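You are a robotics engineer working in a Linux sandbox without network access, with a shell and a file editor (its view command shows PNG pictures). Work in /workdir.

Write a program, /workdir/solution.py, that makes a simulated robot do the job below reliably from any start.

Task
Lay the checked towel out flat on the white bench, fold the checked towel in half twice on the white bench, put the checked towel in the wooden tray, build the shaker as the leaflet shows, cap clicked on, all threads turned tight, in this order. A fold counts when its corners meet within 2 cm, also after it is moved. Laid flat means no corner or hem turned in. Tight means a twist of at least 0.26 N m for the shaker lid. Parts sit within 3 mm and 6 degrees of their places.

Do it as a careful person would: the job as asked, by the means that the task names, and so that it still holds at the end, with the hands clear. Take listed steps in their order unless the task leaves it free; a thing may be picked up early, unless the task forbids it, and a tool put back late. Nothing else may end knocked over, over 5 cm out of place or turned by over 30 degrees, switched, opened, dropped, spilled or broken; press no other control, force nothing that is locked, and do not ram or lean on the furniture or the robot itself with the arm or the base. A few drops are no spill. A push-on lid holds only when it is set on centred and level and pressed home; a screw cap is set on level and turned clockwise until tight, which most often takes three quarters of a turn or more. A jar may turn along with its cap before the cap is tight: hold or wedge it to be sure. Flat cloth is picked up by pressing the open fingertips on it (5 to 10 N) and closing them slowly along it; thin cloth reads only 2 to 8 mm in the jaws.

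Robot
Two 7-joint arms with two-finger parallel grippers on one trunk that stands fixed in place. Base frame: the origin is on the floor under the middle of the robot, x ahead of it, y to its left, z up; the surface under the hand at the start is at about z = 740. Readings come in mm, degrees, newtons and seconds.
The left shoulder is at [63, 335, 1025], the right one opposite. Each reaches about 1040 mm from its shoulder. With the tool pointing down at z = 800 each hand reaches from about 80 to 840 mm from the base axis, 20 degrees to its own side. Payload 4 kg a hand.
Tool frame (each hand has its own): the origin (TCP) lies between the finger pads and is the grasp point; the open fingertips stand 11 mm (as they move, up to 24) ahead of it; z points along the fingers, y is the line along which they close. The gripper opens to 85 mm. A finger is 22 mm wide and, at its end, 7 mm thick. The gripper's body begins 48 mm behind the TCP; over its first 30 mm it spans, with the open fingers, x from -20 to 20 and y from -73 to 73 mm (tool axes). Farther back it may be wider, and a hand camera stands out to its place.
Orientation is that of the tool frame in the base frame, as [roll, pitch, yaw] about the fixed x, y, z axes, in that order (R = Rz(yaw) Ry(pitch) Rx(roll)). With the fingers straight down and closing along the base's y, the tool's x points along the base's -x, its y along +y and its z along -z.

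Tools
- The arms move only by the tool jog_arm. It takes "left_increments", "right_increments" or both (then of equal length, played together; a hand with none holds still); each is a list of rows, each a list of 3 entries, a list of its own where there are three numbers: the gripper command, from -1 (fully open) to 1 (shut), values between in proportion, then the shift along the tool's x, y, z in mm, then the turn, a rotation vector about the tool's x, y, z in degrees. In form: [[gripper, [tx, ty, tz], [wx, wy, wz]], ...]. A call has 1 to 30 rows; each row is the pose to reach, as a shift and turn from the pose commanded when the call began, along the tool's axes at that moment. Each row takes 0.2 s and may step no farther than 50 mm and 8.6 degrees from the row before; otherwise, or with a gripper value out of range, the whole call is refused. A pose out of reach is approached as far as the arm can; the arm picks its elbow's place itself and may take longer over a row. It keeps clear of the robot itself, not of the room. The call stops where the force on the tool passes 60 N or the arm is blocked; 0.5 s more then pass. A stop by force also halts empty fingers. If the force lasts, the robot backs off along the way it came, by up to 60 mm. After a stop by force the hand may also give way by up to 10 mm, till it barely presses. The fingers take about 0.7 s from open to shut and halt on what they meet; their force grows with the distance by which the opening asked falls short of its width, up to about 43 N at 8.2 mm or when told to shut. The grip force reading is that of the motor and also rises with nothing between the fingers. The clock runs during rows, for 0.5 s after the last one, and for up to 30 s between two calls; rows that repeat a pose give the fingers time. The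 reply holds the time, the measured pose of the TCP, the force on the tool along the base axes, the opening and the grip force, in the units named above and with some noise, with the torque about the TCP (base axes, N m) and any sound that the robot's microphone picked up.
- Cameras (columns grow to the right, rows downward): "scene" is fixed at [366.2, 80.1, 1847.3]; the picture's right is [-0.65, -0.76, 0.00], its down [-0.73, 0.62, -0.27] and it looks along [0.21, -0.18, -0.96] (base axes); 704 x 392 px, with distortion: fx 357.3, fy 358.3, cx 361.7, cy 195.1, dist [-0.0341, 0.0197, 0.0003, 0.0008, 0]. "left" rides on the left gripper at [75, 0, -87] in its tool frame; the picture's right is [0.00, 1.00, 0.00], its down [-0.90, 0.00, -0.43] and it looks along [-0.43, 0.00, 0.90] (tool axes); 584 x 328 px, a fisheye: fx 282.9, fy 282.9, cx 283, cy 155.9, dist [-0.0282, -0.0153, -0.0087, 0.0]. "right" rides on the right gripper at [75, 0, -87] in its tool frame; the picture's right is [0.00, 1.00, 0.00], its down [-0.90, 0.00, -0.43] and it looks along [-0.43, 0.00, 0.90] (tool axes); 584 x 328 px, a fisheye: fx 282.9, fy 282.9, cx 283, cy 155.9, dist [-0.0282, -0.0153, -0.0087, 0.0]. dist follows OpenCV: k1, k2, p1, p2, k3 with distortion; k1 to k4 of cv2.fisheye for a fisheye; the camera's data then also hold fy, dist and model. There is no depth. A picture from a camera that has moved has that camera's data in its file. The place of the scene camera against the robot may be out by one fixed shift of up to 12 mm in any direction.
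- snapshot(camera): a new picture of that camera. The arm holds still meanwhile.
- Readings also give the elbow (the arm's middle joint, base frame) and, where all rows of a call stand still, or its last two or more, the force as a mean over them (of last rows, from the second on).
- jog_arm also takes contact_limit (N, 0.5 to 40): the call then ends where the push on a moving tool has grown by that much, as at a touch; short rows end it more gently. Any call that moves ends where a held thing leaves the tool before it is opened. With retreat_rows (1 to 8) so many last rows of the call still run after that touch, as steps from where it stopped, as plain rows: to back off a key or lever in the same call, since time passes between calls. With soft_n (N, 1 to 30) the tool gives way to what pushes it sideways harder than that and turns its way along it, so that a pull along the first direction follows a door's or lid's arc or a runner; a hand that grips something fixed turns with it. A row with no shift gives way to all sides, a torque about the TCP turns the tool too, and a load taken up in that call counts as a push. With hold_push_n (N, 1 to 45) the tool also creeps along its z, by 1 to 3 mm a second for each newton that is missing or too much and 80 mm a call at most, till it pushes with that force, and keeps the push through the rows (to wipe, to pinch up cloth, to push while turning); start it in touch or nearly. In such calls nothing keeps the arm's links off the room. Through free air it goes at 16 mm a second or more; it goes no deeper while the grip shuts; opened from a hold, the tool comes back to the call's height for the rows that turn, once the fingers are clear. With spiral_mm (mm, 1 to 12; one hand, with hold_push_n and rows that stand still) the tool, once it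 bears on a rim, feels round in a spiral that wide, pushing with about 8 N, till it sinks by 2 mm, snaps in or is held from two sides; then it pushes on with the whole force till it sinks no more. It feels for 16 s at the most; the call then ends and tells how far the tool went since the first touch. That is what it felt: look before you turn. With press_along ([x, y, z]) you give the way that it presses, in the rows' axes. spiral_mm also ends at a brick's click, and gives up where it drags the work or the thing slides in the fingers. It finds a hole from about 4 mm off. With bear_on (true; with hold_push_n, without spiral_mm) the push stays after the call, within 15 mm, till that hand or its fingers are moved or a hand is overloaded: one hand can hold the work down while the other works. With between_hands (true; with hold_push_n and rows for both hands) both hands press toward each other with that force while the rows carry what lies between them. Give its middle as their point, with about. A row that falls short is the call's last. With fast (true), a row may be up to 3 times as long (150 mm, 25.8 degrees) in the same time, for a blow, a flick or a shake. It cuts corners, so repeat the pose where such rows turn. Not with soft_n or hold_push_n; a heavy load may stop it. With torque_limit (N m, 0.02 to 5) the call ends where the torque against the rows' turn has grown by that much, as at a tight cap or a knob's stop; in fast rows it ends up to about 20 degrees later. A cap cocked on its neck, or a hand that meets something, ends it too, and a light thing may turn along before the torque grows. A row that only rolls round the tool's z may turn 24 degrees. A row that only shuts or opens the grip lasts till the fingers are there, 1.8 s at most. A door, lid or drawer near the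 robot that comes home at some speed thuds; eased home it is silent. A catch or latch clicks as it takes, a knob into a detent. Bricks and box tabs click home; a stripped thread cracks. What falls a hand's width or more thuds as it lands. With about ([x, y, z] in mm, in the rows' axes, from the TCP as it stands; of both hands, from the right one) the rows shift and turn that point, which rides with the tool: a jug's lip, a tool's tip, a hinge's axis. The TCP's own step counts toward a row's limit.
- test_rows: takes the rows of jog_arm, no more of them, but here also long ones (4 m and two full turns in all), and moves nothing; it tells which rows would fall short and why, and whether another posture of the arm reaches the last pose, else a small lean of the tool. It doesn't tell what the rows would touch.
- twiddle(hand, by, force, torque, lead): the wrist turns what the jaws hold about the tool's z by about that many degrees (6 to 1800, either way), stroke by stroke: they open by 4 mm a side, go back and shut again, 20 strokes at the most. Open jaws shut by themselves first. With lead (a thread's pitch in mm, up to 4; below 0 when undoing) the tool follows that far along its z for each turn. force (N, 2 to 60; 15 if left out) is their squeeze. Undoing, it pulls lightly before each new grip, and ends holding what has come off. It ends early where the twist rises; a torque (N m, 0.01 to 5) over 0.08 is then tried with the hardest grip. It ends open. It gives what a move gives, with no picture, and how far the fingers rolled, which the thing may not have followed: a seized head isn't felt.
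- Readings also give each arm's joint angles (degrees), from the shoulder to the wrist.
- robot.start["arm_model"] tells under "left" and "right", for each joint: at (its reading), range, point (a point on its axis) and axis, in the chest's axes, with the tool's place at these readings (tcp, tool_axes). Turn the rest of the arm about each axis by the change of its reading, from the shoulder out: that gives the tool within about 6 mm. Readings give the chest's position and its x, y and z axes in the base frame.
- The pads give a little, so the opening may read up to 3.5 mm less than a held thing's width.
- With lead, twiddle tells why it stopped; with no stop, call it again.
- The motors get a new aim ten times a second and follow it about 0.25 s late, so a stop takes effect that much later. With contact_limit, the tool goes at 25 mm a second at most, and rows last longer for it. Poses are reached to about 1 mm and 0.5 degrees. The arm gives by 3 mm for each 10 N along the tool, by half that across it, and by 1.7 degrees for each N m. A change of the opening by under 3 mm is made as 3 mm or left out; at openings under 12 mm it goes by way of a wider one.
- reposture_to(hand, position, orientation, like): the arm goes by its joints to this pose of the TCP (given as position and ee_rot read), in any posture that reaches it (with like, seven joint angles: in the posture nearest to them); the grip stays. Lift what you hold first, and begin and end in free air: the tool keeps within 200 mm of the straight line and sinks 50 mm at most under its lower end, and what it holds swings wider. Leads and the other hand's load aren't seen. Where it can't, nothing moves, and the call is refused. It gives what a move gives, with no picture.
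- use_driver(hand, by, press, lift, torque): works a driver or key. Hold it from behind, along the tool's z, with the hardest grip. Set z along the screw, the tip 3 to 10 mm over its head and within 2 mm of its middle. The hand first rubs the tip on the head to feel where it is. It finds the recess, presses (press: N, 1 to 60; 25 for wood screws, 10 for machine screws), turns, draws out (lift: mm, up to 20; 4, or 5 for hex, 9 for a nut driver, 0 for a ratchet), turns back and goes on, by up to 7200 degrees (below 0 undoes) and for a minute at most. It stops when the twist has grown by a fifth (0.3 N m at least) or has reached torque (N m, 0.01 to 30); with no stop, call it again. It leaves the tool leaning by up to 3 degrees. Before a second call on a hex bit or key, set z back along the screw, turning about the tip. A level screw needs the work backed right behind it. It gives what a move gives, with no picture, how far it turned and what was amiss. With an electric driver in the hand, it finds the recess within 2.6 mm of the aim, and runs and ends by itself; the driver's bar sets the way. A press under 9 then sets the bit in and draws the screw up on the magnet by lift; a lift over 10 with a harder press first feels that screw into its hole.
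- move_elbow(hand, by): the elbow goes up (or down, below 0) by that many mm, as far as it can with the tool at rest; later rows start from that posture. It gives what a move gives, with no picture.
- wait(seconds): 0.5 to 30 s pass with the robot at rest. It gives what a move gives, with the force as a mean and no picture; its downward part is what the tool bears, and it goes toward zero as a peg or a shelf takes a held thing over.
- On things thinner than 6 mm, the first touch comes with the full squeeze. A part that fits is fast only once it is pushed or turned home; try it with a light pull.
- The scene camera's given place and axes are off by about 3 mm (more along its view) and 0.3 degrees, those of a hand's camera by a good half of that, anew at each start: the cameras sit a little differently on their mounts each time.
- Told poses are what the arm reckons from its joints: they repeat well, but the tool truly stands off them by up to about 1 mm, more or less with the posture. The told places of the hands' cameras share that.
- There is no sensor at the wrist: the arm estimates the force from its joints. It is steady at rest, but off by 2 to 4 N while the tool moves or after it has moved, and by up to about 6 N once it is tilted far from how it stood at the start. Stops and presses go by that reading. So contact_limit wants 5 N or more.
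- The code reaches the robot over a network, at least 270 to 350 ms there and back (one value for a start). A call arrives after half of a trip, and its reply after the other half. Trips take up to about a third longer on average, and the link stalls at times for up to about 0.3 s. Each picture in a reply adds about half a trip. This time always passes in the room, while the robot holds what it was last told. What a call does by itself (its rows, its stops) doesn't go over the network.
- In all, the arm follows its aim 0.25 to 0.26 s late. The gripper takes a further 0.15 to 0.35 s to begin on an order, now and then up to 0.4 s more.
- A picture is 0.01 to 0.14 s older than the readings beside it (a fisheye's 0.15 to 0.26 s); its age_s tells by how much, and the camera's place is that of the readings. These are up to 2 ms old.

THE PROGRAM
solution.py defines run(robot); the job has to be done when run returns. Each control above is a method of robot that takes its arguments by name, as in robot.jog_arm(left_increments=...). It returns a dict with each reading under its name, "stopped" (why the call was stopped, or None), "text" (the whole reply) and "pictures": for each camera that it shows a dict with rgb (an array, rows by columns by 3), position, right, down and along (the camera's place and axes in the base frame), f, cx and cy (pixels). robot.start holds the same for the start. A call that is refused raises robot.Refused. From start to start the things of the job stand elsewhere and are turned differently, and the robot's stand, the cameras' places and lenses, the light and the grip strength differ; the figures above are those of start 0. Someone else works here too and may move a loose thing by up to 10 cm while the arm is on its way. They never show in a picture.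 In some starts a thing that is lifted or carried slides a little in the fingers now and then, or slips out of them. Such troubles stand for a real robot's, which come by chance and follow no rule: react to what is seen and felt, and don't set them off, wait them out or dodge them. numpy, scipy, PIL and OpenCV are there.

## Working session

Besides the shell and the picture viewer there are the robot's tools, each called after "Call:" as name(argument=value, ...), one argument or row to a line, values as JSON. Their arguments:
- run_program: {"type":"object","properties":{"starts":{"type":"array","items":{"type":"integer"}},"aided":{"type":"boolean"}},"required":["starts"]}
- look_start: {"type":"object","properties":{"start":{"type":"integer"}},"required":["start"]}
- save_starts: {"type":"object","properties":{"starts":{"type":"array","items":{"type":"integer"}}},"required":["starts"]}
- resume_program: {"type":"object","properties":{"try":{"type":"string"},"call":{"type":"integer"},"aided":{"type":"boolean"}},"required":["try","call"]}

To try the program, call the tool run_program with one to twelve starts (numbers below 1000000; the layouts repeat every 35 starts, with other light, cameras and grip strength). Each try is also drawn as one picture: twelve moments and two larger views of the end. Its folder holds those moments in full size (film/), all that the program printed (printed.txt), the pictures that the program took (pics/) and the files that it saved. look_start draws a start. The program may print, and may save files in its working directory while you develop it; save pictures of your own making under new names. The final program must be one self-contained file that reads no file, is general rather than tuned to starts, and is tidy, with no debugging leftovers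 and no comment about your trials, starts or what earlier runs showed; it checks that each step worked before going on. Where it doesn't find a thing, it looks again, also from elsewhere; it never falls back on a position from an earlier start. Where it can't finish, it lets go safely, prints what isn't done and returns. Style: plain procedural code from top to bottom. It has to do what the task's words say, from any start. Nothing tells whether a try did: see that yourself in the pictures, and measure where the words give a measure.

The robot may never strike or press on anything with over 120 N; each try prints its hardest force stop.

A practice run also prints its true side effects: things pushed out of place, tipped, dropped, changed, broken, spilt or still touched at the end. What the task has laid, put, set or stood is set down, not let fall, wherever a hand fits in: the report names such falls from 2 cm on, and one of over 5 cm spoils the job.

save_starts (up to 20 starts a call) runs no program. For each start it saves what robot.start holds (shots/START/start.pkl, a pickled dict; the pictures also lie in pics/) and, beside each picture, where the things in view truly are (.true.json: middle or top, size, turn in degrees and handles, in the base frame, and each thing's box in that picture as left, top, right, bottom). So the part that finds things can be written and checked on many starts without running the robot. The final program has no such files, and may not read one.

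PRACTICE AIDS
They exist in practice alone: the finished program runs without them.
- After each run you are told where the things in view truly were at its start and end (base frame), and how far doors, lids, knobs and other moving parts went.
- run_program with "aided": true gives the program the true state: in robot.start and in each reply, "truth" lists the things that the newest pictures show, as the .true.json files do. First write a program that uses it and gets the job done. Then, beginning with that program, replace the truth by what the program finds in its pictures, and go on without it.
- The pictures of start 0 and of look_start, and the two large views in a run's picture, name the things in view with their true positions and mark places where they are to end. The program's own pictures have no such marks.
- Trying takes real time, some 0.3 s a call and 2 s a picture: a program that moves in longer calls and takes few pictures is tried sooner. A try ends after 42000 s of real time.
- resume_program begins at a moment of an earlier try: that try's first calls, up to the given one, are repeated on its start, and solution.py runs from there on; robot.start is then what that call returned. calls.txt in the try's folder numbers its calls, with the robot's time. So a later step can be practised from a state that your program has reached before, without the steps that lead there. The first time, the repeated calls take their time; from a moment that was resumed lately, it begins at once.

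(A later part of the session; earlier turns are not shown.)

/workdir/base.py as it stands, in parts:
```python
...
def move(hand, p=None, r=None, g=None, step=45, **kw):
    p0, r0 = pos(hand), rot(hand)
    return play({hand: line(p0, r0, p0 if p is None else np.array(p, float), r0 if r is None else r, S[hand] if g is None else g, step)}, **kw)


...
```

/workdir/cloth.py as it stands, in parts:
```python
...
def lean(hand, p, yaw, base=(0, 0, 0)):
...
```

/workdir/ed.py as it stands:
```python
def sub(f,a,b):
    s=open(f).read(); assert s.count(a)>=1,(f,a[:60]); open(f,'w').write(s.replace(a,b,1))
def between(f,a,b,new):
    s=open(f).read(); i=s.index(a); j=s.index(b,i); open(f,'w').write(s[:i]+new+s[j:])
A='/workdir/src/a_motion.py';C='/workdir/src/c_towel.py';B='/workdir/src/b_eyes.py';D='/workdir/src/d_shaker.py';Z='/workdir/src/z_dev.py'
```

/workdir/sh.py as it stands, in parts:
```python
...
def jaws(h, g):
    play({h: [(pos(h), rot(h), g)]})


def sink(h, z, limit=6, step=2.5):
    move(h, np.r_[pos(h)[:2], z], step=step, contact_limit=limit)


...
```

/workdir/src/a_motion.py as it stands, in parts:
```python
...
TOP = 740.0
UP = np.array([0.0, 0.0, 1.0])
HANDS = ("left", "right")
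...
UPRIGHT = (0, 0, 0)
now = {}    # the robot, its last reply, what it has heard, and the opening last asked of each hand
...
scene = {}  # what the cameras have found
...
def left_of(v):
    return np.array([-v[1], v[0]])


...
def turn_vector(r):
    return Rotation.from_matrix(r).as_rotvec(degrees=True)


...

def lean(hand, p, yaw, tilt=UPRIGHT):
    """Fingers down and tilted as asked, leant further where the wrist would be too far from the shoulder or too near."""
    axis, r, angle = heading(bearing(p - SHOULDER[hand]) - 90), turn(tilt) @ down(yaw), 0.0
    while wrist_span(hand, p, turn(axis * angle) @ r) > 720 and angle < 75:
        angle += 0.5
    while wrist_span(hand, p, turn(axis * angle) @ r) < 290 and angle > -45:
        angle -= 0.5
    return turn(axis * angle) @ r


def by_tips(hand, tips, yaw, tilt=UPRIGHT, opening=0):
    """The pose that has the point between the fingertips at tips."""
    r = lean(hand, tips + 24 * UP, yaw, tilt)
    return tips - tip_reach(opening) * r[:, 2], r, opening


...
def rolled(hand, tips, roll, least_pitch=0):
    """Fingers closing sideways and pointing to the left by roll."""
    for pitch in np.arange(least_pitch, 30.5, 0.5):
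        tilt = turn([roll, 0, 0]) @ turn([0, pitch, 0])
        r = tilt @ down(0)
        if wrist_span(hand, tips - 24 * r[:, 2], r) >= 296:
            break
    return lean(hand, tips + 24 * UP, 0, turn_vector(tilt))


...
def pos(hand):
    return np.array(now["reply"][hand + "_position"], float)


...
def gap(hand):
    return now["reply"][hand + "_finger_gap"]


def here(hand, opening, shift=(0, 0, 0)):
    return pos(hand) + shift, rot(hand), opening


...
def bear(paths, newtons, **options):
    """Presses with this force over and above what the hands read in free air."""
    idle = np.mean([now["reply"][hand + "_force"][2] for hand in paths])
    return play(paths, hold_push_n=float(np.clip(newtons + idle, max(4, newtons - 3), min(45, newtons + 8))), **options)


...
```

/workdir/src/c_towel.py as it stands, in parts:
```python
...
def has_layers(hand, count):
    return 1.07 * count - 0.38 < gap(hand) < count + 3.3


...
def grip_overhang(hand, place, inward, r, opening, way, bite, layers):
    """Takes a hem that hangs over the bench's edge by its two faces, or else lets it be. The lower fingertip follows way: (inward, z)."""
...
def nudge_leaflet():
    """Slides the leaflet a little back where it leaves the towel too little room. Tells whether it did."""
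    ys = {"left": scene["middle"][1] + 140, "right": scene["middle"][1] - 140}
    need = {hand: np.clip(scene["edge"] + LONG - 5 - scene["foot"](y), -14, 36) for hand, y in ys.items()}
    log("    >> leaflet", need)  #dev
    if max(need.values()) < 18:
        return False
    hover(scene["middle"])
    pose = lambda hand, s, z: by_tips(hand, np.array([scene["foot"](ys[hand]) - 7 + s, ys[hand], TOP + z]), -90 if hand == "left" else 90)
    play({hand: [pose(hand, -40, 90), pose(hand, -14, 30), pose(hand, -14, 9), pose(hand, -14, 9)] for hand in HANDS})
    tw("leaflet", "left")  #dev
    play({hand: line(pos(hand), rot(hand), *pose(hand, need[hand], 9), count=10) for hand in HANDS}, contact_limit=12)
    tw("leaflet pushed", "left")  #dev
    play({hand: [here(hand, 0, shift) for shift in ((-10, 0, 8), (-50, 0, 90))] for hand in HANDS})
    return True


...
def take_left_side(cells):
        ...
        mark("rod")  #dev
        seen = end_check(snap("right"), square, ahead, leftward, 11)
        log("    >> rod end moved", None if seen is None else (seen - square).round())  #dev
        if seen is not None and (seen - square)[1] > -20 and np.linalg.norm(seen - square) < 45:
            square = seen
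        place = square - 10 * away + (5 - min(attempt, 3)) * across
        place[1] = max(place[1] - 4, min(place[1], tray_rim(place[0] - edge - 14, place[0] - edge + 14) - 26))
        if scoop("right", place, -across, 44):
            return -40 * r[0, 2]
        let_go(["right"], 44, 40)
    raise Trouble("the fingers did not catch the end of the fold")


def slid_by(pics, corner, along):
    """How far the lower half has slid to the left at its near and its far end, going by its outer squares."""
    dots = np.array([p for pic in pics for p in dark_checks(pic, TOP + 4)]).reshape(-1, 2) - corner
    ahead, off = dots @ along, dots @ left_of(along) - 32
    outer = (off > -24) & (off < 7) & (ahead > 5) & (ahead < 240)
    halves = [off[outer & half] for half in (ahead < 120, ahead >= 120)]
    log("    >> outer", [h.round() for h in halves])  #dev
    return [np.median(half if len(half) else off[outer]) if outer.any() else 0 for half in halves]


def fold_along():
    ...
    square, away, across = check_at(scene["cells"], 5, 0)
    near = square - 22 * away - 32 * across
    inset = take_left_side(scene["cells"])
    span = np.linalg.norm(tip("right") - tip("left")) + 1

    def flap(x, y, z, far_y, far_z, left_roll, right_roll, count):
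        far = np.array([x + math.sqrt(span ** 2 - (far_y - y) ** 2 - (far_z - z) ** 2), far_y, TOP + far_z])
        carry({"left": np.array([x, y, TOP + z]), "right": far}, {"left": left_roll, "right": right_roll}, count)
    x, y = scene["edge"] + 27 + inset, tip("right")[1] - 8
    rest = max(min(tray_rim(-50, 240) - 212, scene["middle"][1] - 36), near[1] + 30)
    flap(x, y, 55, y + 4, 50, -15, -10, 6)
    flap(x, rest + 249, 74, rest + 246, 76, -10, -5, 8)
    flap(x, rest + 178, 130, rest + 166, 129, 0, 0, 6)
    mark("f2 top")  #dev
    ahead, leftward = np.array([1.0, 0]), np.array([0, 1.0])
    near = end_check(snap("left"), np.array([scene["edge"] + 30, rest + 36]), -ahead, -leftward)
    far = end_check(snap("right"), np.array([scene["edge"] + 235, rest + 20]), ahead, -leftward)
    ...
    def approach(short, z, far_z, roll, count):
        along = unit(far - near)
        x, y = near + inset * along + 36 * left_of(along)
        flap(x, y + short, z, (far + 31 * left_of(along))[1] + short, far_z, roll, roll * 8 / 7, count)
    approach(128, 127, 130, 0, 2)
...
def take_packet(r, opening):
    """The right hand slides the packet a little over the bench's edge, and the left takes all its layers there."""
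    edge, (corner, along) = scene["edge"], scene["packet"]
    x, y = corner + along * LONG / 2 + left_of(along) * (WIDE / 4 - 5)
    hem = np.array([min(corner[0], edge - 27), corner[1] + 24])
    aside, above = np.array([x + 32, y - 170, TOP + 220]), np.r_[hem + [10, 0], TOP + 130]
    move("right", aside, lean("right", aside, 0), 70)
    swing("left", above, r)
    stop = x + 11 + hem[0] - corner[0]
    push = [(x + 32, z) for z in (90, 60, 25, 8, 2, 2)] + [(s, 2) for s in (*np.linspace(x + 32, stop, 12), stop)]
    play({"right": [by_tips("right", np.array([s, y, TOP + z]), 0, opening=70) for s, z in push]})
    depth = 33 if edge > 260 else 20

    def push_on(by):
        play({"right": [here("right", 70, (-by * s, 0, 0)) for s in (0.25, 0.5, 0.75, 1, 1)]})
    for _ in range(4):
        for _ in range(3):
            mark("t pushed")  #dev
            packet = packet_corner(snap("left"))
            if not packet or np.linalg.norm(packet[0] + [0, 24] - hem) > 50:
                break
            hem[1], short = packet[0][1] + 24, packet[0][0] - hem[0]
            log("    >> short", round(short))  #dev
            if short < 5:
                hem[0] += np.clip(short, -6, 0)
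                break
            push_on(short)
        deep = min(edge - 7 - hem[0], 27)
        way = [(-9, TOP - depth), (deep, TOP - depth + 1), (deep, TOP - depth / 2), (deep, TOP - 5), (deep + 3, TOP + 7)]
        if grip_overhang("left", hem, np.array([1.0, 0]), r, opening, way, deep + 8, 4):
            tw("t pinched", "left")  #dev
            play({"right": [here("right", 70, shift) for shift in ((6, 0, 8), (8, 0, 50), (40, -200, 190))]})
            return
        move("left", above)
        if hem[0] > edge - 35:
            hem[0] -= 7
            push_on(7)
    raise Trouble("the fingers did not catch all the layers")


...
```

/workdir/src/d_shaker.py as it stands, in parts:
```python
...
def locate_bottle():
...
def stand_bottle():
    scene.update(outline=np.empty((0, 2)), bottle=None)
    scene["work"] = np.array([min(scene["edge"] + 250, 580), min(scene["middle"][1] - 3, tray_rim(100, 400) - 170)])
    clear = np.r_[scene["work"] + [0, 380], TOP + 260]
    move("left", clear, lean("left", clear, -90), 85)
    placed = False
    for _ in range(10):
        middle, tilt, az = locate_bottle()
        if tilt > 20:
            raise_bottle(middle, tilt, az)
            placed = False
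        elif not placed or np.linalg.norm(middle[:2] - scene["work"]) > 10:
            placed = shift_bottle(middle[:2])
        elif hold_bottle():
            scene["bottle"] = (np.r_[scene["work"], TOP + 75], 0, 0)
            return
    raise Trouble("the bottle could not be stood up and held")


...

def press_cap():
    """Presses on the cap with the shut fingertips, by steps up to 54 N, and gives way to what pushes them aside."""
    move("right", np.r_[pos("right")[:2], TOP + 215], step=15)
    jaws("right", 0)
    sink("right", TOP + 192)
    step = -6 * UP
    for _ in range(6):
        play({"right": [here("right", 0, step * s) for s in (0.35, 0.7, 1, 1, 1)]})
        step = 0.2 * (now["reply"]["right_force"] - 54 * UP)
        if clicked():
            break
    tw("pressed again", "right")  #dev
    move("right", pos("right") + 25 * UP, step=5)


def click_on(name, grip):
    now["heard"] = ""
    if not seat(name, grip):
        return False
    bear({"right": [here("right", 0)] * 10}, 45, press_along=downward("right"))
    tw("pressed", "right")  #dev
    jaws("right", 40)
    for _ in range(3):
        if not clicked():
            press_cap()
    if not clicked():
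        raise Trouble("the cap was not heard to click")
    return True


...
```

```bash
cd /workdir; for s in 1023 1049 2 12 17 1035 1045; do echo == $s; grep -E "TW (c shut|f2 laid|f2 open|packet|t pinched|t hang|t laid|end)|>> corners|>> outer|>> overhang|>> scoop" runs/037_start$s/log.txt | cut -c1-170; done
```

```text
== 1023
    >> overhang 2.3
   TW c shut 74 [[382, 55, 785], [361, -226, 734], [359, -230, 735], [378, 55, 788]] 0.5 788.0
    >> scoop 3.3
    >> corners [ 389. -115.] [ 613. -147.]
    >> outer [array([-0., -2., -1.]), array([ 1., -2., -2.])]
    >> corners [ 389. -116.] [ 613. -149.]
    >> outer [array([ 0., -0.]), array([-1., -0.])]
    >> corners [ 389. -116.] [ 613. -149.]
   TW f2 laid 100 [[409, -106, 789], [392, -117, 741], [391, -120, 743], [408, -105, 787]] 0.24 790.0
   TW f2 open 104 [[398, -123, 750], [391, -114, 741], [390, -117, 743], [397, -127, 744]] 0.25 781.0
   TW packet 107 [[398, -123, 750], [391, -114, 741], [390, -117, 743], [397, -127, 744]] 0.25 781.0
    >> overhang 5.0
   TW t pinched 122 [[359, -110, 780], [362, -99, 771], [357, -101, 778], [358, -114, 777]] 0.25 782.0
   TW t hang 126 [[752, 195, 1069], [753, 206, 1061], [751, 204, 1069], [750, 191, 1068]] 0.1 1069.0
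   TW t laid 129 [[493, 201, 793], [496, 212, 784], [492, 210, 792], [491, 197, 791]] 0.24 793.0
   TW end 132 [[471, 201, 753], [468, 210, 747], [467, 208, 749], [470, 194, 750]] 0.26 791.0
== 1049
    >> overhang 2.3
   TW c shut 66 [[376, 102, 779], [367, -187, 741], [365, -191, 742], [379, 103, 782]] 0.51 782.0
    >> scoop 3.3
    >> corners [401. -79.] [632. -99.]
    >> outer [array([ 1., -1.]), array([ 1., -2., -2.])]
    >> corners [401. -79.] [ 632. -101.]
    >> outer [array([1., 0.]), array([ 1., -2., -2.])]
    >> corners [401. -79.] [ 632. -103.]
   TW f2 laid 92 [[418, -64, 782], [408, -65, 741], [406, -68, 742], [420, -65, 782]] 0.24 784.0
   TW f2 open 96 [[410, -73, 753], [408, -65, 741], [406, -68, 743], [413, -85, 743]] 0.27 766.0
   TW packet 99 [[410, -73, 753], [408, -65, 741], [406, -68, 743], [413, -85, 743]] 0.27 766.0
    >> overhang 4.3
   TW t pinched 114 [[369, -74, 772], [370, -66, 767], [369, -68, 769], [372, -85, 768]] 0.25 773.0
   TW t hang 118 [[815, 277, 1052], [814, 285, 1048], [813, 283, 1051], [816, 265, 1048]] 0.08 1053.0
   TW t laid 121 [[568, 236, 783], [567, 244, 778], [567, 241, 780], [569, 224, 778]] 0.26 783.0
   TW end 124 [[546, 237, 755], [546, 240, 747], [546, 241, 749], [550, 224, 750]] 0.27 771.0
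== 2
    >> overhang 2.5
   TW c shut 68 [[390, -39, 783], [359, -326, 733], [356, -329, 733], [388, -48, 793]] 0.5 793.0
    >> scoop 2.5
    >> corners [ 366. -207.] [ 586. -258.]
    >> outer [array([  5., -10.,  -0.]), array([2., 5.])]
    >> corners [ 366. -207.] [ 586. -254.]
    >> outer [array([ 6., -4.]), array([2.])]
    >> corners [ 366. -206.] [ 586. -252.]
   TW f2 laid 94 [[399, -189, 802], [364, -221, 740], [363, -225, 742], [392, -196, 798]] 0.26 802.0
   TW f2 open 98 [[367, -219, 746], [364, -221, 740], [362, -225, 742], [366, -223, 744]] 0.27 767.0
   TW packet 101 [[367, -219, 746], [364, -221, 740], [362, -225, 742], [366, -223, 744]] 0.27 767.0
    >> overhang 4.4
   TW t pinched 116 [[365, -222, 774], [365, -219, 770], [364, -222, 772], [365, -223, 773]] 0.26 774.0
   TW t hang 120 [[841, 91, 1058], [840, 94, 1054], [839, 91, 1057], [840, 90, 1057]] 0.1 1058.0
   TW t laid 123 [[591, 86, 786], [590, 89, 782], [589, 85, 784], [590, 84, 784]] 0.26 786.0
   TW end 126 [[568, 89, 753], [568, 87, 747], [568, 87, 749], [570, 84, 749]] 0.28 769.0
== 12
    >> overhang 2.3
   TW c shut 68 [[327, 51, 783], [314, -236, 734], [313, -242, 739], [325, 51, 785]] 0.51 785.0
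    >> scoop 3.0
    >> corners [ 325. -118.] [ 554. -154.]
    >> outer [array([-7., -5., -1.]), array([2., 2., 6.])]
    >> corners [ 325. -123.] [ 554. -152.]
    >> outer [array([-4., -4.]), array([2., 1., 4.])]
    >> corners [ 325. -127.] [ 554. -150.]
   TW f2 laid 95 [[343, -115, 785], [327, -118, 741], [327, -123, 742], [341, -115, 784]] 0.26 785.0
   TW f2 open 99 [[329, -123, 750], [327, -117, 741], [326, -123, 742], [328, -133, 745]] 0.27 768.0
   TW packet 102 [[329, -123, 750], [327, -117, 741], [326, -123, 742], [328, -133, 745]] 0.27 768.0
    >> overhang 4.9
   TW t pinched 117 [[318, -129, 769], [318, -121, 765], [318, -127, 766], [319, -138, 768]] 0.26 780.0
   TW t hang 121 [[757, 178, 1052], [755, 186, 1049], [755, 181, 1050], [755, 169, 1052]] 0.08 1053.0
   TW t laid 124 [[504, 147, 781], [504, 156, 777], [504, 150, 779], [504, 138, 779]] 0.26 782.0
   TW end 127 [[482, 150, 752], [483, 152, 747], [485, 150, 748], [483, 139, 751]] 0.27 770.0
== 17
    >> overhang 3.3
   TW c shut 67 [[225, -53, 779], [216, -340, 741], [215, -348, 742], [224, -54, 779]] 0.51 779.0
    >> scoop 2.7
    >> corners [ 230. -227.] [ 458. -255.]
    >> outer [array([-4., -3., -1.]), array([4., 2., 3.])]
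    >> corners [ 230. -231.] [ 458. -252.]
    >> outer [array([-1., -2.]), array([-1.,  1.])]
    >> corners [ 230. -233.] [ 458. -252.]
   TW f2 laid 94 [[244, -215, 783], [228, -210, 741], [228, -218, 742], [243, -215, 780]] 0.26 786.0
   TW f2 open 98 [[236, -227, 756], [228, -210, 741], [228, -218, 743], [234, -233, 745]] 0.27 766.0
   TW packet 101 [[236, -227, 756], [228, -210, 741], [228, -218, 743], [234, -233, 745]] 0.27 766.0
    >> overhang 3.9
    >> overhang 2.4
    >> overhang 0.0
    >> overhang 0.0
== 1035
    >> overhang 2.9
   TW c shut 64 [[243, -7, 786], [210, -283, 735], [211, -291, 737], [228, -8, 785]] 0.5 786.0
    >> scoop 2.5
    >> corners [ 211. -155.] [ 432. -208.]
    >> outer [array([-13., -13.,   1.]), array([4., 7.])]
    >> corners [ 211. -168.] [ 432. -202.]
    >> outer [array([-13.]), array([4.])]
    >> corners [ 211. -180.] [ 432. -198.]
   TW f2 laid 90 [[240, -172, 793], [209, -160, 738], [210, -169, 738], [227, -170, 788]] 0.25 793.0
   TW f2 open 94 [[228, -192, 745], [208, -159, 740], [209, -168, 740], [217, -192, 741]] 0.26 781.0
   TW packet 97 [[228, -192, 745], [208, -159, 740], [209, -168, 740], [217, -192, 741]] 0.26 781.0
   TW packet 99 [[228, -192, 745], [208, -159, 740], [209, -168, 740], [217, -192, 741]] 0.26 781.0
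   TW packet 101 [[228, -192, 745], [208, -159, 740], [209, -168, 740], [217, -192, 741]] 0.26 781.0
    >> overhang 4.8
   TW t pinched 116 [[216, -193, 785], [205, -162, 709], [221, -171, 744], [231, -194, 754]] 0.24 785.0
   TW t hang 120 [[626, 123, 1069], [593, 150, 815], [620, 145, 1007], [624, 122, 1036]] 0.12 1070.0
   TW t laid 123 [[359, 91, 795], [472, 141, 748], [390, 116, 746], [371, 91, 763]] 0.22 796.0
   TW end 126 [[330, 106, 755], [471, 141, 748], [391, 119, 747], [328, 106, 747]] 0.23 794.0
== 1045
    >> overhang 2.4
   TW c shut 84 [[235, 44, 784], [207, -232, 731], [209, -244, 732], [220, 41, 779]] 0.51 784.0
    >> scoop 2.4
    >> corners [201. -97.] [ 419. -158.]
    >> outer [array([4.]), array([2., 6.])]
    >> corners [201. -93.] [ 419. -154.]
    >> outer [array([ -9.,  -3., -14., -19.]), array([-2.,  2.])]
    >> corners [ 201. -105.] [ 419. -154.]
   TW f2 laid 110 [[229, -100, 795], [200, -108, 735], [203, -122, 734], [217, -93, 785]] 0.26 800.0
   TW f2 open 114 [[206, -130, 743], [202, -107, 729], [203, -121, 731], [202, -125, 736]] 0.27 768.0
   TW packet 117 [[206, -130, 743], [202, -107, 729], [203, -121, 731], [202, -125, 736]] 0.27 768.0
    >> overhang 10.8
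    >> overhang 0.0
    >> overhang 0.0
```

```bash
cd /workdir; ls runs/037_start*/ | head -60; python3 - <<'EOF'
from PIL import Image
im=Image.open('/workdir/runs/037_start1049/film.png'); print(im.size)
EOF
cat /tmp/f2.py
```

```text
runs/037_start10/:
calls.txt
film.png
log.txt
printed.txt
solution.py

runs/037_start1023/:
calls.txt
film.png
log.txt
printed.txt
solution.py

runs/037_start1034/:
calls.txt
film.png
log.txt
printed.txt
solution.py

runs/037_start1035/:
calls.txt
film.png
log.txt
printed.txt
solution.py

runs/037_start1045/:
calls.txt
film.png
log.txt
printed.txt
solution.py

runs/037_start1046/:
calls.txt
film.png
log.txt
printed.txt
solution.py

runs/037_start1048/:
calls.txt
film.png
log.txt
printed.txt
solution.py

runs/037_start1049/:
calls.txt
film.png
log.txt
printed.txt
solution.py

runs/037_start12/:
calls.txt
film.png
log.txt
(1280, 1000)
import sys;sys.path.insert(0,'/workdir')
from ov2 import *
# packet views without log
n=int(sys.argv[1]);ims=[]
for r in runs(n):
    b=bench(r);F=sorted(glob.glob(r+'/pics/*.png'))[3:]
    for k,f in enumerate(F):
        p=loadpic(f)
        if 'right' in f and abs(p['position'][2]-1057)<8 and p['right'][1]<-.98 and k>12:
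            d=dict(f=f,gap=85);pc=m.packet_corner(pic(d));e=b[0]-350
            c=np.array([e+90,p['position'][1]])
            im=ortho([d],c,170,747,0.85,marks=[((e,c[1]+y),(0,255,0)) for y in (-150,-120,120,150)]+([(pc[0],(0,0,255))] if pc else []),label=f"{st(r)} {f[-13:-10]} e{e:.0f} "+(f"{pc[0][0]-e:.0f} {m.bearing(pc[1]):.0f}" if pc else ''))
            ims.append(im);break
sheet(ims,4)
```

View /workdir/runs/037_start1049/film.png

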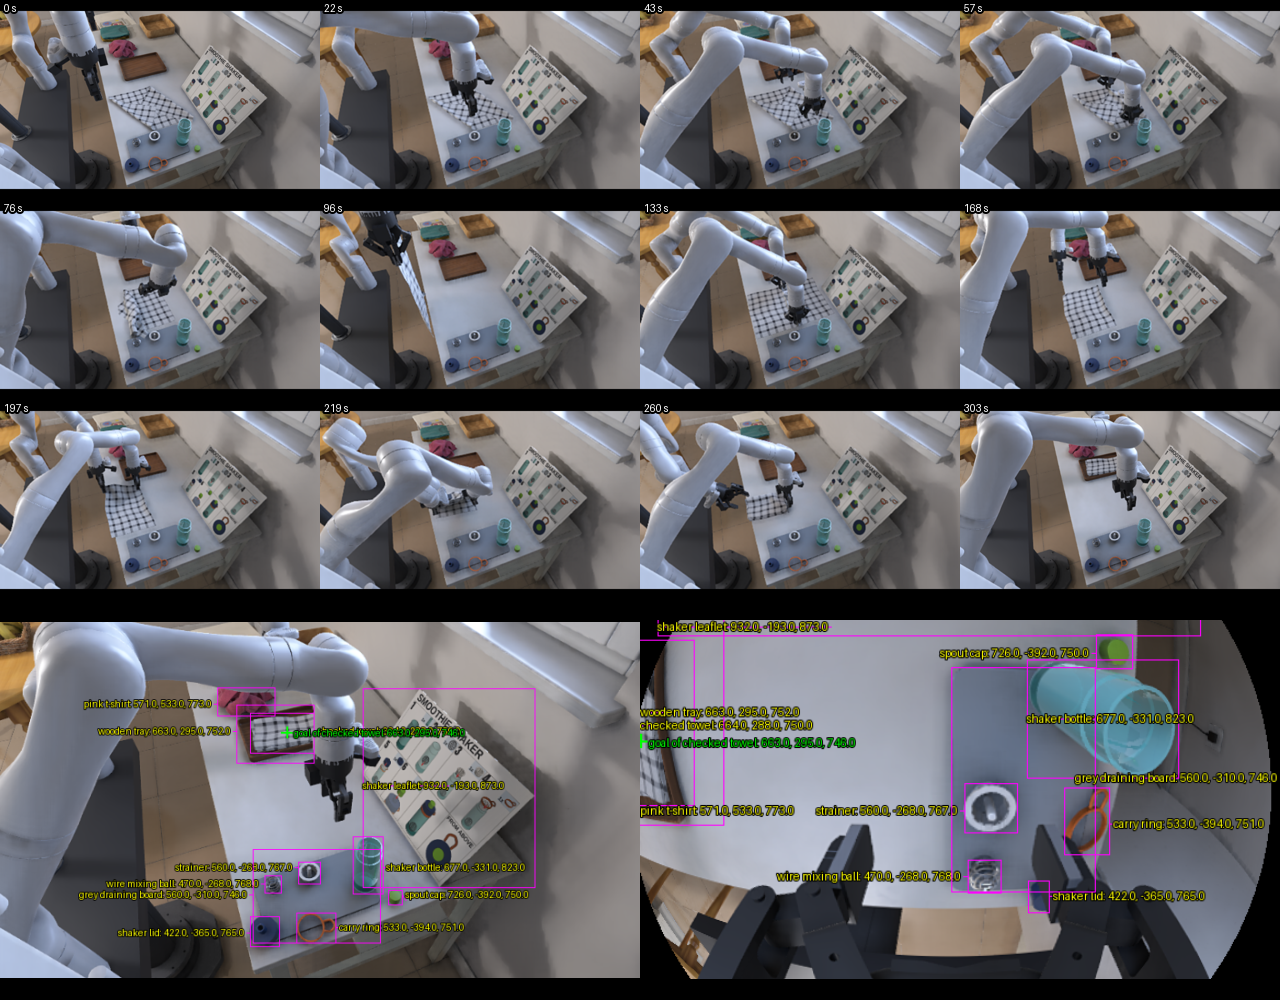

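```bash
cd /workdir; grep -n -E "click_on|press_cap|seat cap|AT cap|AT lid|heard" runs/037_start1034/log.txt | tail -52 | cut -c1-215 | sed -E 's/ q \[.*el \[[^]]*\]//'
```

```text
399:   AT cap [595.0, -368.0, 758.0] 0 -90.0 [748.0, 768.0]
420:   AT lid [582.0, -149.0, 893.0] 0 -92.0 [874.0, 912.0]
421:   AT cap [695.0, -244.0, 750.0] 0 -90.0 [740.0, 760.0]
432:    >> seat cap 898.0 [ 0.1 -0.4]
433:148 snap right 27.0 seat cap
434:   TW seat cap 148 [[550, 266, 764], [570, 116, 748], [572, 150, 747], [572, 267, 755]] 0.18 855.0
440:   AT lid [582.0, -149.0, 893.0] 0 -92.0 [874.0, 912.0]
441:   AT cap [583.0, -149.0, 908.0] 0 -90.0 [898.0, 918.0]
443:149 t 400.5 r [582.0, -148.4, 920.2] [180, -1, 0] F [-9.3, -3.9, 44.5] gap 27.0 37.6 click_on/bear 
451:   AT lid [583.0, -149.0, 893.0] 0 -92.0 [874.0, 912.0]
452:   AT cap [583.0, -149.0, 907.0] 0 -90.0 [897.0, 917.0]
454:151 t 403.3 r [581.7, -148.9, 920.4] [180, -1, 0] F [-0.7, 0.2, 0.9] gap 39.9 0.1 click_on/jaws 
455:152 t 404.8 r [580.6, -148.9, 926.1] [180, 0, 0] F [0.6, 0.6, 1.3] gap 39.9 0.0 click_on/press_cap 
456:153 t 406.4 r [580.3, -148.9, 926.3] [180, 0, 0] F [0.7, 0.8, 1.7] gap 27.0 37.5 press_cap/jaws 
457:154 t 408.1 r [580.6, -149.3, 932.3] [180, 0, 0] F [0.5, 1.4, 0.8] gap 27.0 37.4 press_cap/sink 
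458:155 t 410.0 r [580.4, -149.1, 926.3] [180, 0, 0] F [0.2, 1.7, 3.0] gap 27.0 38.3 click_on/press_cap 
459:156 t 411.9 r [580.9, -148.6, 926.2] [-180, 0, 0] F [-3.9, 0.3, 17.8] gap 27.0 37.8 click_on/press_cap 
460:157 t 413.7 r [581.2, -148.3, 924.1] [-180, -1, 0] F [-4.7, -1.4, 25.2] gap 27.0 37.8 click_on/press_cap 
461:158 t 415.6 r [580.8, -148.8, 920.4] [-180, -1, 0] F [-4.0, -1.0, 27.7] gap 27.0 37.5 click_on/press_cap 
462:159 t 417.5 r [580.9, -148.8, 920.3] [-180, -1, 0] F [-6.1, -1.6, 36.1] gap 27.0 37.7 click_on/press_cap 
463:160 t 419.3 r [580.5, -148.7, 920.2] [-180, -1, 0] F [-4.4, -1.2, 40.6] gap 27.0 38.1 click_on/press_cap 
471:   AT lid [582.0, -149.0, 893.0] 0 -92.0 [874.0, 912.0]
472:   AT cap [582.0, -149.0, 907.0] 0 -89.0 [897.0, 917.0]
474:162 t 421.7 r [578.7, -150.0, 920.3] [-180, -1, 0] F [1.5, 0.9, 3.6] gap 27.0 38.0 click_on/press_cap 
475:163 t 423.2 r [577.5, -149.6, 954.0] [180, 0, 0] F [1.3, 1.3, -0.7] gap 27.0 38.4 click_on/press_cap 
476:164 t 424.3 r [577.5, -149.7, 953.6] [180, 0, 0] F [1.2, 1.2, -0.5] gap 27.0 38.0 press_cap/jaws 
477:165 t 427.0 r [578.1, -149.3, 935.6] [180, 0, 0] F [0.0, -0.1, 2.6] gap 27.0 37.8 press_cap/sink stopped in row 9 (right hand): the force on the tool changed b
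478:166 t 428.9 r [578.4, -149.0, 935.5] [-180, -1, 0] F [-1.0, -1.0, 10.8] gap 27.0 37.5 click_on/press_cap 
479:167 t 430.8 r [579.0, -149.4, 925.1] [-180, 0, 0] F [3.0, 0.1, 8.7] gap 27.0 37.9 click_on/press_cap 
480:168 t 432.7 r [579.5, -149.3, 920.5] [-180, -1, 0] F [-0.1, -1.0, 15.1] gap 27.0 37.5 click_on/press_cap 
481:169 t 434.6 r [580.5, -148.8, 920.1] [-180, -1, 0] F [-0.2, -1.2, 25.9] gap 27.0 37.9 click_on/press_cap 
482:170 t 436.4 r [580.7, -148.6, 920.0] [-180, -1, 0] F [-2.3, -2.0, 34.4] gap 27.0 38.4 click_on/press_cap 
483:171 t 438.3 r [580.8, -148.5, 920.0] [-180, -1, 0] F [-3.0, -1.5, 39.6] gap 27.0 37.7 click_on/press_cap 
491:   AT lid [582.0, -148.0, 893.0] 0 -79.0 [874.0, 912.0]
492:   AT cap [581.0, -148.0, 909.0] 6 -87.0 [898.0, 921.0]
494:173 t 440.7 r [578.8, -150.5, 919.9] [-180, 0, 0] F [2.2, -1.2, 3.2] gap 27.0 37.9 click_on/press_cap 
495:174 t 442.2 r [577.5, -151.0, 955.2] [-180, 0, 0] F [1.1, -1.0, 0.5] gap 27.0 37.9 click_on/press_cap 
496:175 t 443.3 r [577.6, -150.9, 954.7] [-180, 0, 0] F [1.0, -0.9, 0.6] gap 27.0 37.6 press_cap/jaws 
497:176 t 446.2 r [578.0, -150.6, 932.0] [-180, 0, 0] F [1.0, -1.4, 1.3] gap 27.0 37.8 press_cap/sink 
498:177 t 448.1 r [578.7, -150.7, 926.5] [-180, 0, 0] F [2.8, -1.1, 1.8] gap 27.0 38.0 click_on/press_cap 
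499:178 t 449.9 r [579.6, -150.2, 920.3] [-180, 0, 0] F [1.5, 0.0, 8.2] gap 27.0 37.3 click_on/press_cap 
500:179 t 451.8 r [579.9, -150.1, 920.2] [-180, 0, 0] F [-3.0, -1.8, 22.3] gap 27.0 37.8 click_on/press_cap 
501:180 t 453.6 r [580.1, -149.9, 920.2] [-180, -1, 0] F [-2.4, -1.8, 30.2] gap 27.0 37.6 click_on/press_cap 
502:181 t 455.5 r [580.6, -149.6, 919.9] [-180, -1, 0] F [-3.3, -1.4, 38.0] gap 27.0 37.8 click_on/press_cap 
503:182 t 457.4 r [580.9, -149.3, 919.9] [-180, -1, 0] F [-3.4, -0.8, 42.7] gap 27.0 37.4 click_on/press_cap 
511:   AT lid [582.0, -149.0, 893.0] 0 -79.0 [874.0, 912.0]
512:   AT cap [581.0, -149.0, 909.0] 5 -87.0 [898.0, 921.0]
514:184 t 459.7 r [578.4, -151.4, 920.1] [-180, 0, 0] F [3.5, -0.2, 6.3] gap 27.0 37.5 click_on/press_cap 
520:    fit("cap", click_on)
525:  File "solution.py", line 1595, in click_on
526:    raise Trouble("the cap was not heard to click")
527:<run_path>.Trouble: the cap was not heard to click
```

```bash
cd /workdir; grep -n -E "bottle|hold_bottle" runs/037_start1046/log.txt | head -50 | cut -c1-215 | sed -E 's/ q \[.*el \[[^]]*\]//'
```

```text
6:   AT bottle [639.0, -455.0, 823.0] 0 165.0 [748.0, 898.0]
18:   AT bottle [639.0, -455.0, 823.0] 0 165.0 [748.0, 898.0]
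28:   AT bottle [639.0, -455.0, 823.0] 0 165.0 [748.0, 898.0]
41:    >> seen bottle None
48:   AT bottle [639.0, -455.0, 823.0] 0 165.0 [748.0, 898.0]
59:   AT bottle [639.0, -455.0, 823.0] 0 165.0 [748.0, 898.0]
71:    >> seen bottle (array([ 637.22345024, -457.23851161,  817.        ]), 0, 0)
82:   AT bottle [639.0, -455.0, 823.0] 0 165.0 [748.0, 898.0]
99:29 t 72.7 l [579.6, 229.3, 999.7] [-180, 0, -90] F [1.4, -1.5, 0.3] gap 85.1 0.0 build_shaker/stand_bottle 
104:   AT bottle [639.0, -455.0, 823.0] 0 165.0 [748.0, 898.0]
115:   AT bottle [639.0, -455.0, 823.0] 0 165.0 [748.0, 898.0]
127:    >> seen bottle (array([ 637.18315363, -457.36546459,  817.        ]), 0, 0)
128:35 t 80.5 r [637.9, -457.1, 990.4] [180, 0, 0] F [0.1, 1.6, 0.5] gap 85.1 0.1 locate_bottle/fly 
129:36 snap right 85.1 close bottle
130:   TW close bottle 36 [[555, 300, 765], [531, 114, 747], [590, 225, 747], [610, 275, 747]] 0.16 854.0
132:   AT bottle [639.0, -455.0, 823.0] 0 165.0 [748.0, 898.0]
139:    >> close bottle (array([ 635.76225184, -454.84849737,  817.        ]), 0, 0)
140:37 t 82.3 r [635.2, -454.9, 925.1] [180, 0, 0] F [0.8, -1.3, -0.4] gap 85.1 0.2 stand_bottle/shift_bottle 
141:38 t 85.8 r [635.0, -454.4, 857.2] [180, 0, 0] F [1.2, -2.6, -1.3] gap 85.1 0.1 stand_bottle/shift_bottle 
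142:39 t 88.1 r [635.8, -454.9, 859.5] [180, 0, 0] F [0.5, -2.5, 0.7] gap 61.6 18.1 shift_bottle/jaws 
143:40 t 91.9 r [578.3, -150.0, 875.9] [180, 0, 0] F [0.9, -1.4, -1.0] gap 57.8 19.1 shift_bottle/bring 
144:41 t 94.1 r [578.7, -150.1, 867.7] [180, 0, 0] F [-1.1, -1.6, -1.9] gap 57.4 18.6 shift_bottle/sink stopped in row 7 (right hand): the force on the tool change
145:42 t 95.6 r [578.8, -150.2, 867.9] [180, 0, 0] F [-1.1, -1.6, -1.9] gap 85.1 0.1 shift_bottle/jaws 
146:43 t 97.4 r [577.9, -150.5, 990.3] [180, 0, 0] F [0.4, 0.1, -0.9] gap 85.1 0.0 shift_bottle/rise 
147:44 t 98.4 r [579.0, -149.5, 990.3] [180, 0, 0] F [-0.2, 0.2, -0.3] gap 85.1 0.1 locate_bottle/fly 
148:45 snap right 85.1 close bottle
149:   TW close bottle 45 [[555, 300, 765], [531, 114, 747], [590, 225, 747], [610, 275, 747]] 0.16 854.0
151:   AT bottle [582.0, -159.0, 815.0] 0 165.0 [740.0, 890.0]
158:    >> close bottle (array([ 582.54820855, -159.63604722,  817.        ]), 0, 0)
159:46 t 106.2 l [580.2, 39.7, 929.7] [-180, 60, 95] F [-0.3, 0.0, 2.0] gap 85.1 0.0 hold_bottle/swing 
160:47 t 107.8 l [573.7, -75.2, 842.9] [-180, 60, 95] F [0.0, 0.2, 1.6] gap 85.1 0.0 stand_bottle/hold_bottle 
161:48 t 109.8 l [578.9, -144.5, 803.2] [-180, 60, 95] F [-0.2, -0.7, 1.2] gap 85.1 0.1 stand_bottle/hold_bottle 
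162:49 t 112.3 l [578.9, -144.3, 803.7] [-180, 60, 95] F [-0.7, -1.0, 0.3] gap 56.6 19.7 hold_bottle/jaws 
168:   AT bottle [580.0, -160.0, 815.0] 0 166.0 [740.0, 891.0]
192:   AT bottle [580.0, -160.0, 815.0] 0 166.0 [740.0, 891.0]
211:   AT bottle [580.0, -160.0, 815.0] 1 166.0 [740.0, 891.0]
223:   AT bottle [581.0, -160.0, 815.0] 1 166.0 [740.0, 891.0]
243:   AT bottle [581.0, -160.0, 815.0] 1 166.0 [740.0, 891.0]
257:   AT bottle [582.0, -158.0, 816.0] 3 169.0 [740.0, 893.0]
270:   AT bottle [582.0, -158.0, 816.0] 3 169.0 [740.0, 893.0]
283:   AT bottle [582.0, -158.0, 816.0] 3 169.0 [740.0, 893.0]
306:   AT bottle [584.0, -156.0, 817.0] 4 169.0 [740.0, 894.0]
322:   AT bottle [584.0, -156.0, 817.0] 4 169.0 [740.0, 894.0]
344:   AT bottle [583.0, -155.0, 817.0] 4 169.0 [740.0, 894.0]
358:   AT bottle [583.0, -156.0, 817.0] 4 169.0 [740.0, 893.0]
380:   AT bottle [583.0, -156.0, 817.0] 4 169.0 [740.0, 893.0]
402:   AT bottle [583.0, -155.0, 817.0] 3 169.0 [740.0, 893.0]
416:   AT bottle [582.0, -152.0, 817.0] 5 172.0 [739.0, 895.0]
432:   AT bottle [582.0, -152.0, 817.0] 5 172.0 [739.0, 895.0]
454:   AT bottle [581.0, -153.0, 817.0] 5 171.0 [739.0, 895.0]
```

```bash
cd /workdir; cat > /tmp/ed39.py <<'EOF'
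import sys; sys.path.insert(0,'/workdir')
from ed import *
# near limit of the wrist
sub(A,'def lean(hand, p, yaw, tilt=UPRIGHT):','def lean(hand, p, yaw, tilt=UPRIGHT, nearest=290):')
sub(A,'@ r) < 290 and angle > -45','@ r) < nearest and angle > -45')
sub(A,'r[:, 2], r) >= 296:','r[:, 2], r) >= 262:')
sub(A,'return lean(hand, tips + 24 * UP, 0, turn_vector(tilt))','return lean(hand, tips + 24 * UP, 0, turn_vector(tilt), 240)')
# layers
sub(C,'return 1.07 * count - 0.38 < gap(hand) < count + 3.3','return 1.17 * count - 0.73 < gap(hand) < count + 3.3')
# aim of the second fold
sub(C,'return -40 * r[0, 2]','return -15 * r[0, 2]')
sub(C,'x, y = near + inset * along + 36 * left_of(along)','x, y = near + inset * along + 43 * left_of(along)')
sub(C,'(far + 31 * left_of(along))[1]','(far + 34 * left_of(along))[1]')
sub(C,'x, y = scene["edge"] + 27 + inset,','x, y = scene["edge"] + 32 + inset,')
sub(C,'(ahead > 5) & (ahead < 240)','(ahead > 5) & (ahead < 240) & (dots[:, 0] + corner[0] > scene["edge"] + 10)')
# transfer
sub(C,'''    hem = np.array([min(corner[0], edge - 27), corner[1] + 24])''','''    depth, overhang, shy = (33, 27, 0) if edge > 260 else (20, 22, 5)
    hem = np.array([min(corner[0], edge - overhang), corner[1] + 24])''')
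sub(C,'''    depth = 33 if edge > 260 else 20
''','')
sub(C,'''        way = [(-9, TOP - depth), (deep, TOP - depth + 1), (deep, TOP - depth / 2), (deep, TOP - 5), (deep + 3, TOP + 7)]
        if grip_overhang("left", hem, np.array([1.0, 0]), r, opening, way, deep + 8, 4):''','''        way = [(-9, TOP - depth), (deep - shy, TOP - depth + 1), (deep - 0.7 * shy, TOP - depth / 2), (deep, TOP - 4), (deep + 4, TOP + 7)]
        if grip_overhang("left", hem, np.array([1.0, 0]), r, opening, way, deep + 8 + shy, 4):''')
sub(C,'if hem[0] > edge - 35:','if hem[0] > edge - depth - 2:')
# leaflet
sub(C,'ys = {"left": scene["middle"][1] + 140, "right": scene["middle"][1] - 140}','ys = {"left": scene["middle"][1] + 50, "right": scene["middle"][1] - 140}')
sub(C,'''    pose = lambda hand, s, z: by_tips(hand, np.array([scene["foot"](ys[hand]) - 7 + s, ys[hand], TOP + z]), -90 if hand == "left" else 90)
''','''
    def pose(hand, s, z):
        side = 1 if hand == "left" else -1
        return by_tips(hand, np.array([scene["foot"](ys[hand]) - 7 + s, ys[hand], TOP + z + 3]), -90 * side, (-20 * side, 0, 0))
''')
sub(C,'for shift in ((-10, 0, 8), (-50, 0, 90))] for hand in HANDS})','for shift in ((-10, 0, 8), (-50, 0, 90))] for hand in HANDS})')
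# bottle
sub(D,'elif not placed or np.linalg.norm(middle[:2] - scene["work"]) > 10:','elif not placed or (abs(middle[:2] - scene["work"] - [2, 1]) > [8, 4 + attempt / 2]).any():')
sub(D,'''    for _ in range(10):
        middle, tilt, az = locate_bottle()''','''    for attempt in range(10):
        middle, tilt, az = locate_bottle()''')
# cap
sub(D,'''    move("right", np.r_[pos("right")[:2], TOP + 215], step=15)
    jaws("right", 0)
    sink("right", TOP + 192)
    step = -6 * UP
    for _ in range(6):''','''    for _ in range(2):
        move("right", np.r_[place, TOP + 220], step=15)
    jaws("right", 0)
    sink("right", TOP + 192)
    step = -6 * UP
    for _ in range(8):''')
sub(D,'step = 0.2 * (now["reply"]["right_force"] - 54 * UP)','step = (0.12, 0.12, 0.28) * (now["reply"]["right_force"] - 54 * UP)')
sub(D,'move("right", pos("right") + 25 * UP, step=5)\n','move("right", pos("right") + 40 * UP, step=5)\n')
sub(D,'def press_cap():','def press_cap(place):')
sub(D,'''    bear({"right": [here("right", 0)] * 10}, 45''','''    place = (pos("right") - grip)[:2]
    bear({"right": [here("right", 0)] * 10}, 45''')
sub(D,'            press_cap()','            press_cap(place)')
EOF
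python3 /tmp/ed39.py; grep -n "def nudge_leaflet" -A24 src/c_towel.py; grep -n "def press_cap" -A36 src/d_shaker.py; cat mock2.py | head -70
```

```text
216:def nudge_leaflet():
217-    """Slides the leaflet a little back where it leaves the towel too little room. Tells whether it did."""
218-    ys = {"left": scene["middle"][1] + 50, "right": scene["middle"][1] - 140}
219-    need = {hand: np.clip(scene["edge"] + LONG - 5 - scene["foot"](y), -14, 36) for hand, y in ys.items()}
220-    log("    >> leaflet", need)  #dev
221-    if max(need.values()) < 18:
222-        return False
223-    hover(scene["middle"])
224-
225-    def pose(hand, s, z):
226-        side = 1 if hand == "left" else -1
227-        return by_tips(hand, np.array([scene["foot"](ys[hand]) - 7 + s, ys[hand], TOP + z + 3]), -90 * side, (-20 * side, 0, 0))
228-    play({hand: [pose(hand, -40, 90), pose(hand, -14, 30), pose(hand, -14, 9), pose(hand, -14, 9)] for hand in HANDS})
229-    tw("leaflet", "left")  #dev
230-    play({hand: line(pos(hand), rot(hand), *pose(hand, need[hand], 9), count=10) for hand in HANDS}, contact_limit=12)
231-    tw("leaflet pushed", "left")  #dev
232-    play({hand: [here(hand, 0, shift) for shift in ((-10, 0, 8), (-50, 0, 90))] for hand in HANDS})
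233-    return True
234-
235-
236-def pinch_row(cells, row, left, right, opening):
237-    """Pinches the towel with both hands, at these offsets (away, to the left) from the two outer squares of a row."""
238-    a, b = check_at(cells, row, 7)[0], check_at(cells, row, 0)[0]
239-    across = unit(a - b)
240-    axes = np.array([-left_of(across), across])
419:def press_cap(place):
420-    """Presses on the cap with the shut fingertips, by steps up to 54 N, and gives way to what pushes them aside."""
421-    for _ in range(2):
422-        move("right", np.r_[place, TOP + 220], step=15)
423-    jaws("right", 0)
424-    sink("right", TOP + 192)
425-    step = -6 * UP
426-    for _ in range(8):
427-        play({"right": [here("right", 0, step * s) for s in (0.35, 0.7, 1, 1, 1)]})
428-        step = (0.12, 0.12, 0.28) * (now["reply"]["right_force"] - 54 * UP)
429-        if clicked():
430-            break
431-    tw("pressed again", "right")  #dev
432-    move("right", pos("right") + 40 * UP, step=5)
433-
434-
435-def click_on(name, grip):
436-    now["heard"] = ""
437-    if not seat(name, grip):
438-        return False
439-    place = (pos("right") - grip)[:2]
440-    bear({"right": [here("right", 0)] * 10}, 45, press_along=downward("right"))
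441-    tw("pressed", "right")  #dev
442-    jaws("right", 40)
443-    for _ in range(3):
444-        if not clicked():
445-            press_cap(place)
446-    if not clicked():
447-        raise Trouble("the cap was not heard to click")
448-    return True
449-
450-
451-def true_up_camera():
452-    """The strainer in the bottle's mouth is at a known place: where the camera sees it tells the camera's own error."""
453-    fly(np.r_[scene["work"], TOP + 300])
454-    mark("bias")  #dev
455-    place, score = spot(snap("right"), "strainer", scene["work"], 15, TOP + SEATS["strainer"][0])
import sys,os,pickle,json,numpy as np,importlib.util,traceback,warnings
sys.path.insert(0,'/workdir')
from scipy.spatial.transform import Rotation as Rot
from lib0 import loadpic,truth
import ds
from mock import balls,clear,Refused
class Mock:
    Refused=Refused
    def __init__(s,start,m,runs):
        s.m=m;s.start=pickle.load(open(f'/workdir/shots/{start}/start.pkl','rb'));s.r={k:v for k,v in s.start.items() if k not in('pictures','arm_model')}
        s.r['text']='';s.r['stopped']=None;s.I=[d for r in runs for d in ds.items(r)];s.k={}
    def st(s): return [f.name for f in traceback.extract_stack()]
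    def where(s): return [f.name+str(f.lineno) for f in traceback.extract_stack()[:-2] if f.name not in('play','move','call','ik','jog_arm')][-3:]
    def ik(s,h):
        p=np.array(s.r[h+'_position']);r=Rot.from_euler('xyz',s.r[h+'_ee_rot'],degrees=True).as_matrix()
        w=s.m.wrist_span(h,p,r)
        if not 262<w<724: print('  reach?',h,np.round(p),round(w),s.where())
    def jog_arm(s,left_increments=None,right_increments=None,**kw):
        json.dumps([left_increments,right_increments,kw]);s.r['stopped']=None;s.r['text']='';S=s.st()
        if left_increments and right_increments: assert len(left_increments)==len(right_increments)
        cur={h:(np.array(s.r[h+'_position']),Rot.from_euler('xyz',s.r[h+'_ee_rot'],degrees=True)) for h in('left','right')};best=999
        for k in range(len(left_increments or right_increments)):
            B=[]
            for h,rows in(('left',left_increments),('right',right_increments)):
                p,r=cur[h];g=s.r[h+'_finger_gap']
                if rows: p,r,g=p+r.apply(rows[k][1]),r*Rot.from_rotvec(rows[k][2],degrees=True),(1-rows[k][0])*42.5
                B.append(balls(p,r.as_matrix(),g))
            best=min(best,clear(*B))
        if best<25: print('  CLOSE',round(best),s.where())
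        for h,rows in(('left',left_increments),('right',right_increments)):
            if not rows: continue
            assert len(rows)<=30
            p,r=cur[h];t0,w0=np.zeros(3),Rot.identity()
            for g,t,w in rows:
                W=Rot.from_rotvec(w,degrees=True);d=(w0.inv()*W).as_rotvec(degrees=True)
                if np.linalg.norm(t-t0)>50 or np.linalg.norm(d)>8.6: print('  REFUSED',h,np.linalg.norm(t-t0),d,s.where())
                t0,w0=np.array(t),W
            q=p+r.apply(t0)
            if 'sink' in S and 'drop_in' not in S: q[2]+=10 if 'grasp' in S else 6;s.r['stopped']='stopped in row 3 (right hand): the force on the tool changed by as much as was asked'
            if 'click_on' in S and 'hold_push_n' in kw: s.r['text']='heard: snap'
            s.r[h+'_position']=list(q);s.r[h+'_ee_rot']=list((r*w0).as_euler('xyz',degrees=True))
            g=(1-g)*42.5
            if g<1:
                g=3.0 if "put_in_tray" not in S else 4.5
                fr=[f for f,_ in traceback.walk_stack(None) if 'name' in f.f_locals and f.f_locals['name'] in s.m.PARTS]
                if fr: g=s.m.PARTS[fr[0].f_locals['name']][0]
                if 'stand_bottle' in S: g=60
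            s.r[h+'_finger_gap']=g;s.r[h+'_finger_force']=30;s.ik(h)
        s.r['t']+=0.2*len(left_increments or right_increments)+0.9
        return dict(s.r)
    def reposture_to(s,hand,position,orientation,like=None):
        json.dumps([position,orientation,like]);s.r['stopped']=None
        s.r['t']+=1+np.abs(np.array(like)-s.r[hand+'_joint angles']).max()/20;s.r[hand+'_joint angles']=like
        e=np.linalg.norm(s.m.tool_pose(hand,like)[0]-position)
        if e>3: print('  ik miss',e,s.where())
        s.r[hand+'_position']=position;s.r[hand+'_ee_rot']=orientation;s.ik(hand);return dict(s.r)
    def move_elbow(s,**k): return dict(s.r)
    def twiddle(s,**k): json.dumps(k);return dict(s.r,text='fingers rolled: 700.0',stopped='the twist at the wrist rose to the torque asked for')
    def snapshot(s,camera):
        s.r['t']+=0.6;tag=s.m.DEV['tag'];I=s.I;S=s.st();d=None
        def at(t,o=0):
            k=[i for i,d in enumerate(I) if d['tag']==t]
            return I[k[0]+o] if k else None
        if 'look_at_tray' in S: d=at('stowed')
        elif tag in('start','l1','flat','f1') and 'look_down' in S: d=at(tag,-1 if camera=='left' else 0)
        elif 'take_left_side' in S and camera=='right': d=at('c shut',1)
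        elif tag=='f2 top': d=at(tag,0 if camera=='left' else 1)
        elif tag=='f2 pull': d=at('f2 laid',0 if camera=='left' else 1)
        elif tag=='packet': d=at('f2',1) if camera=='right' else at('stowed')
        elif tag=='survey':
```

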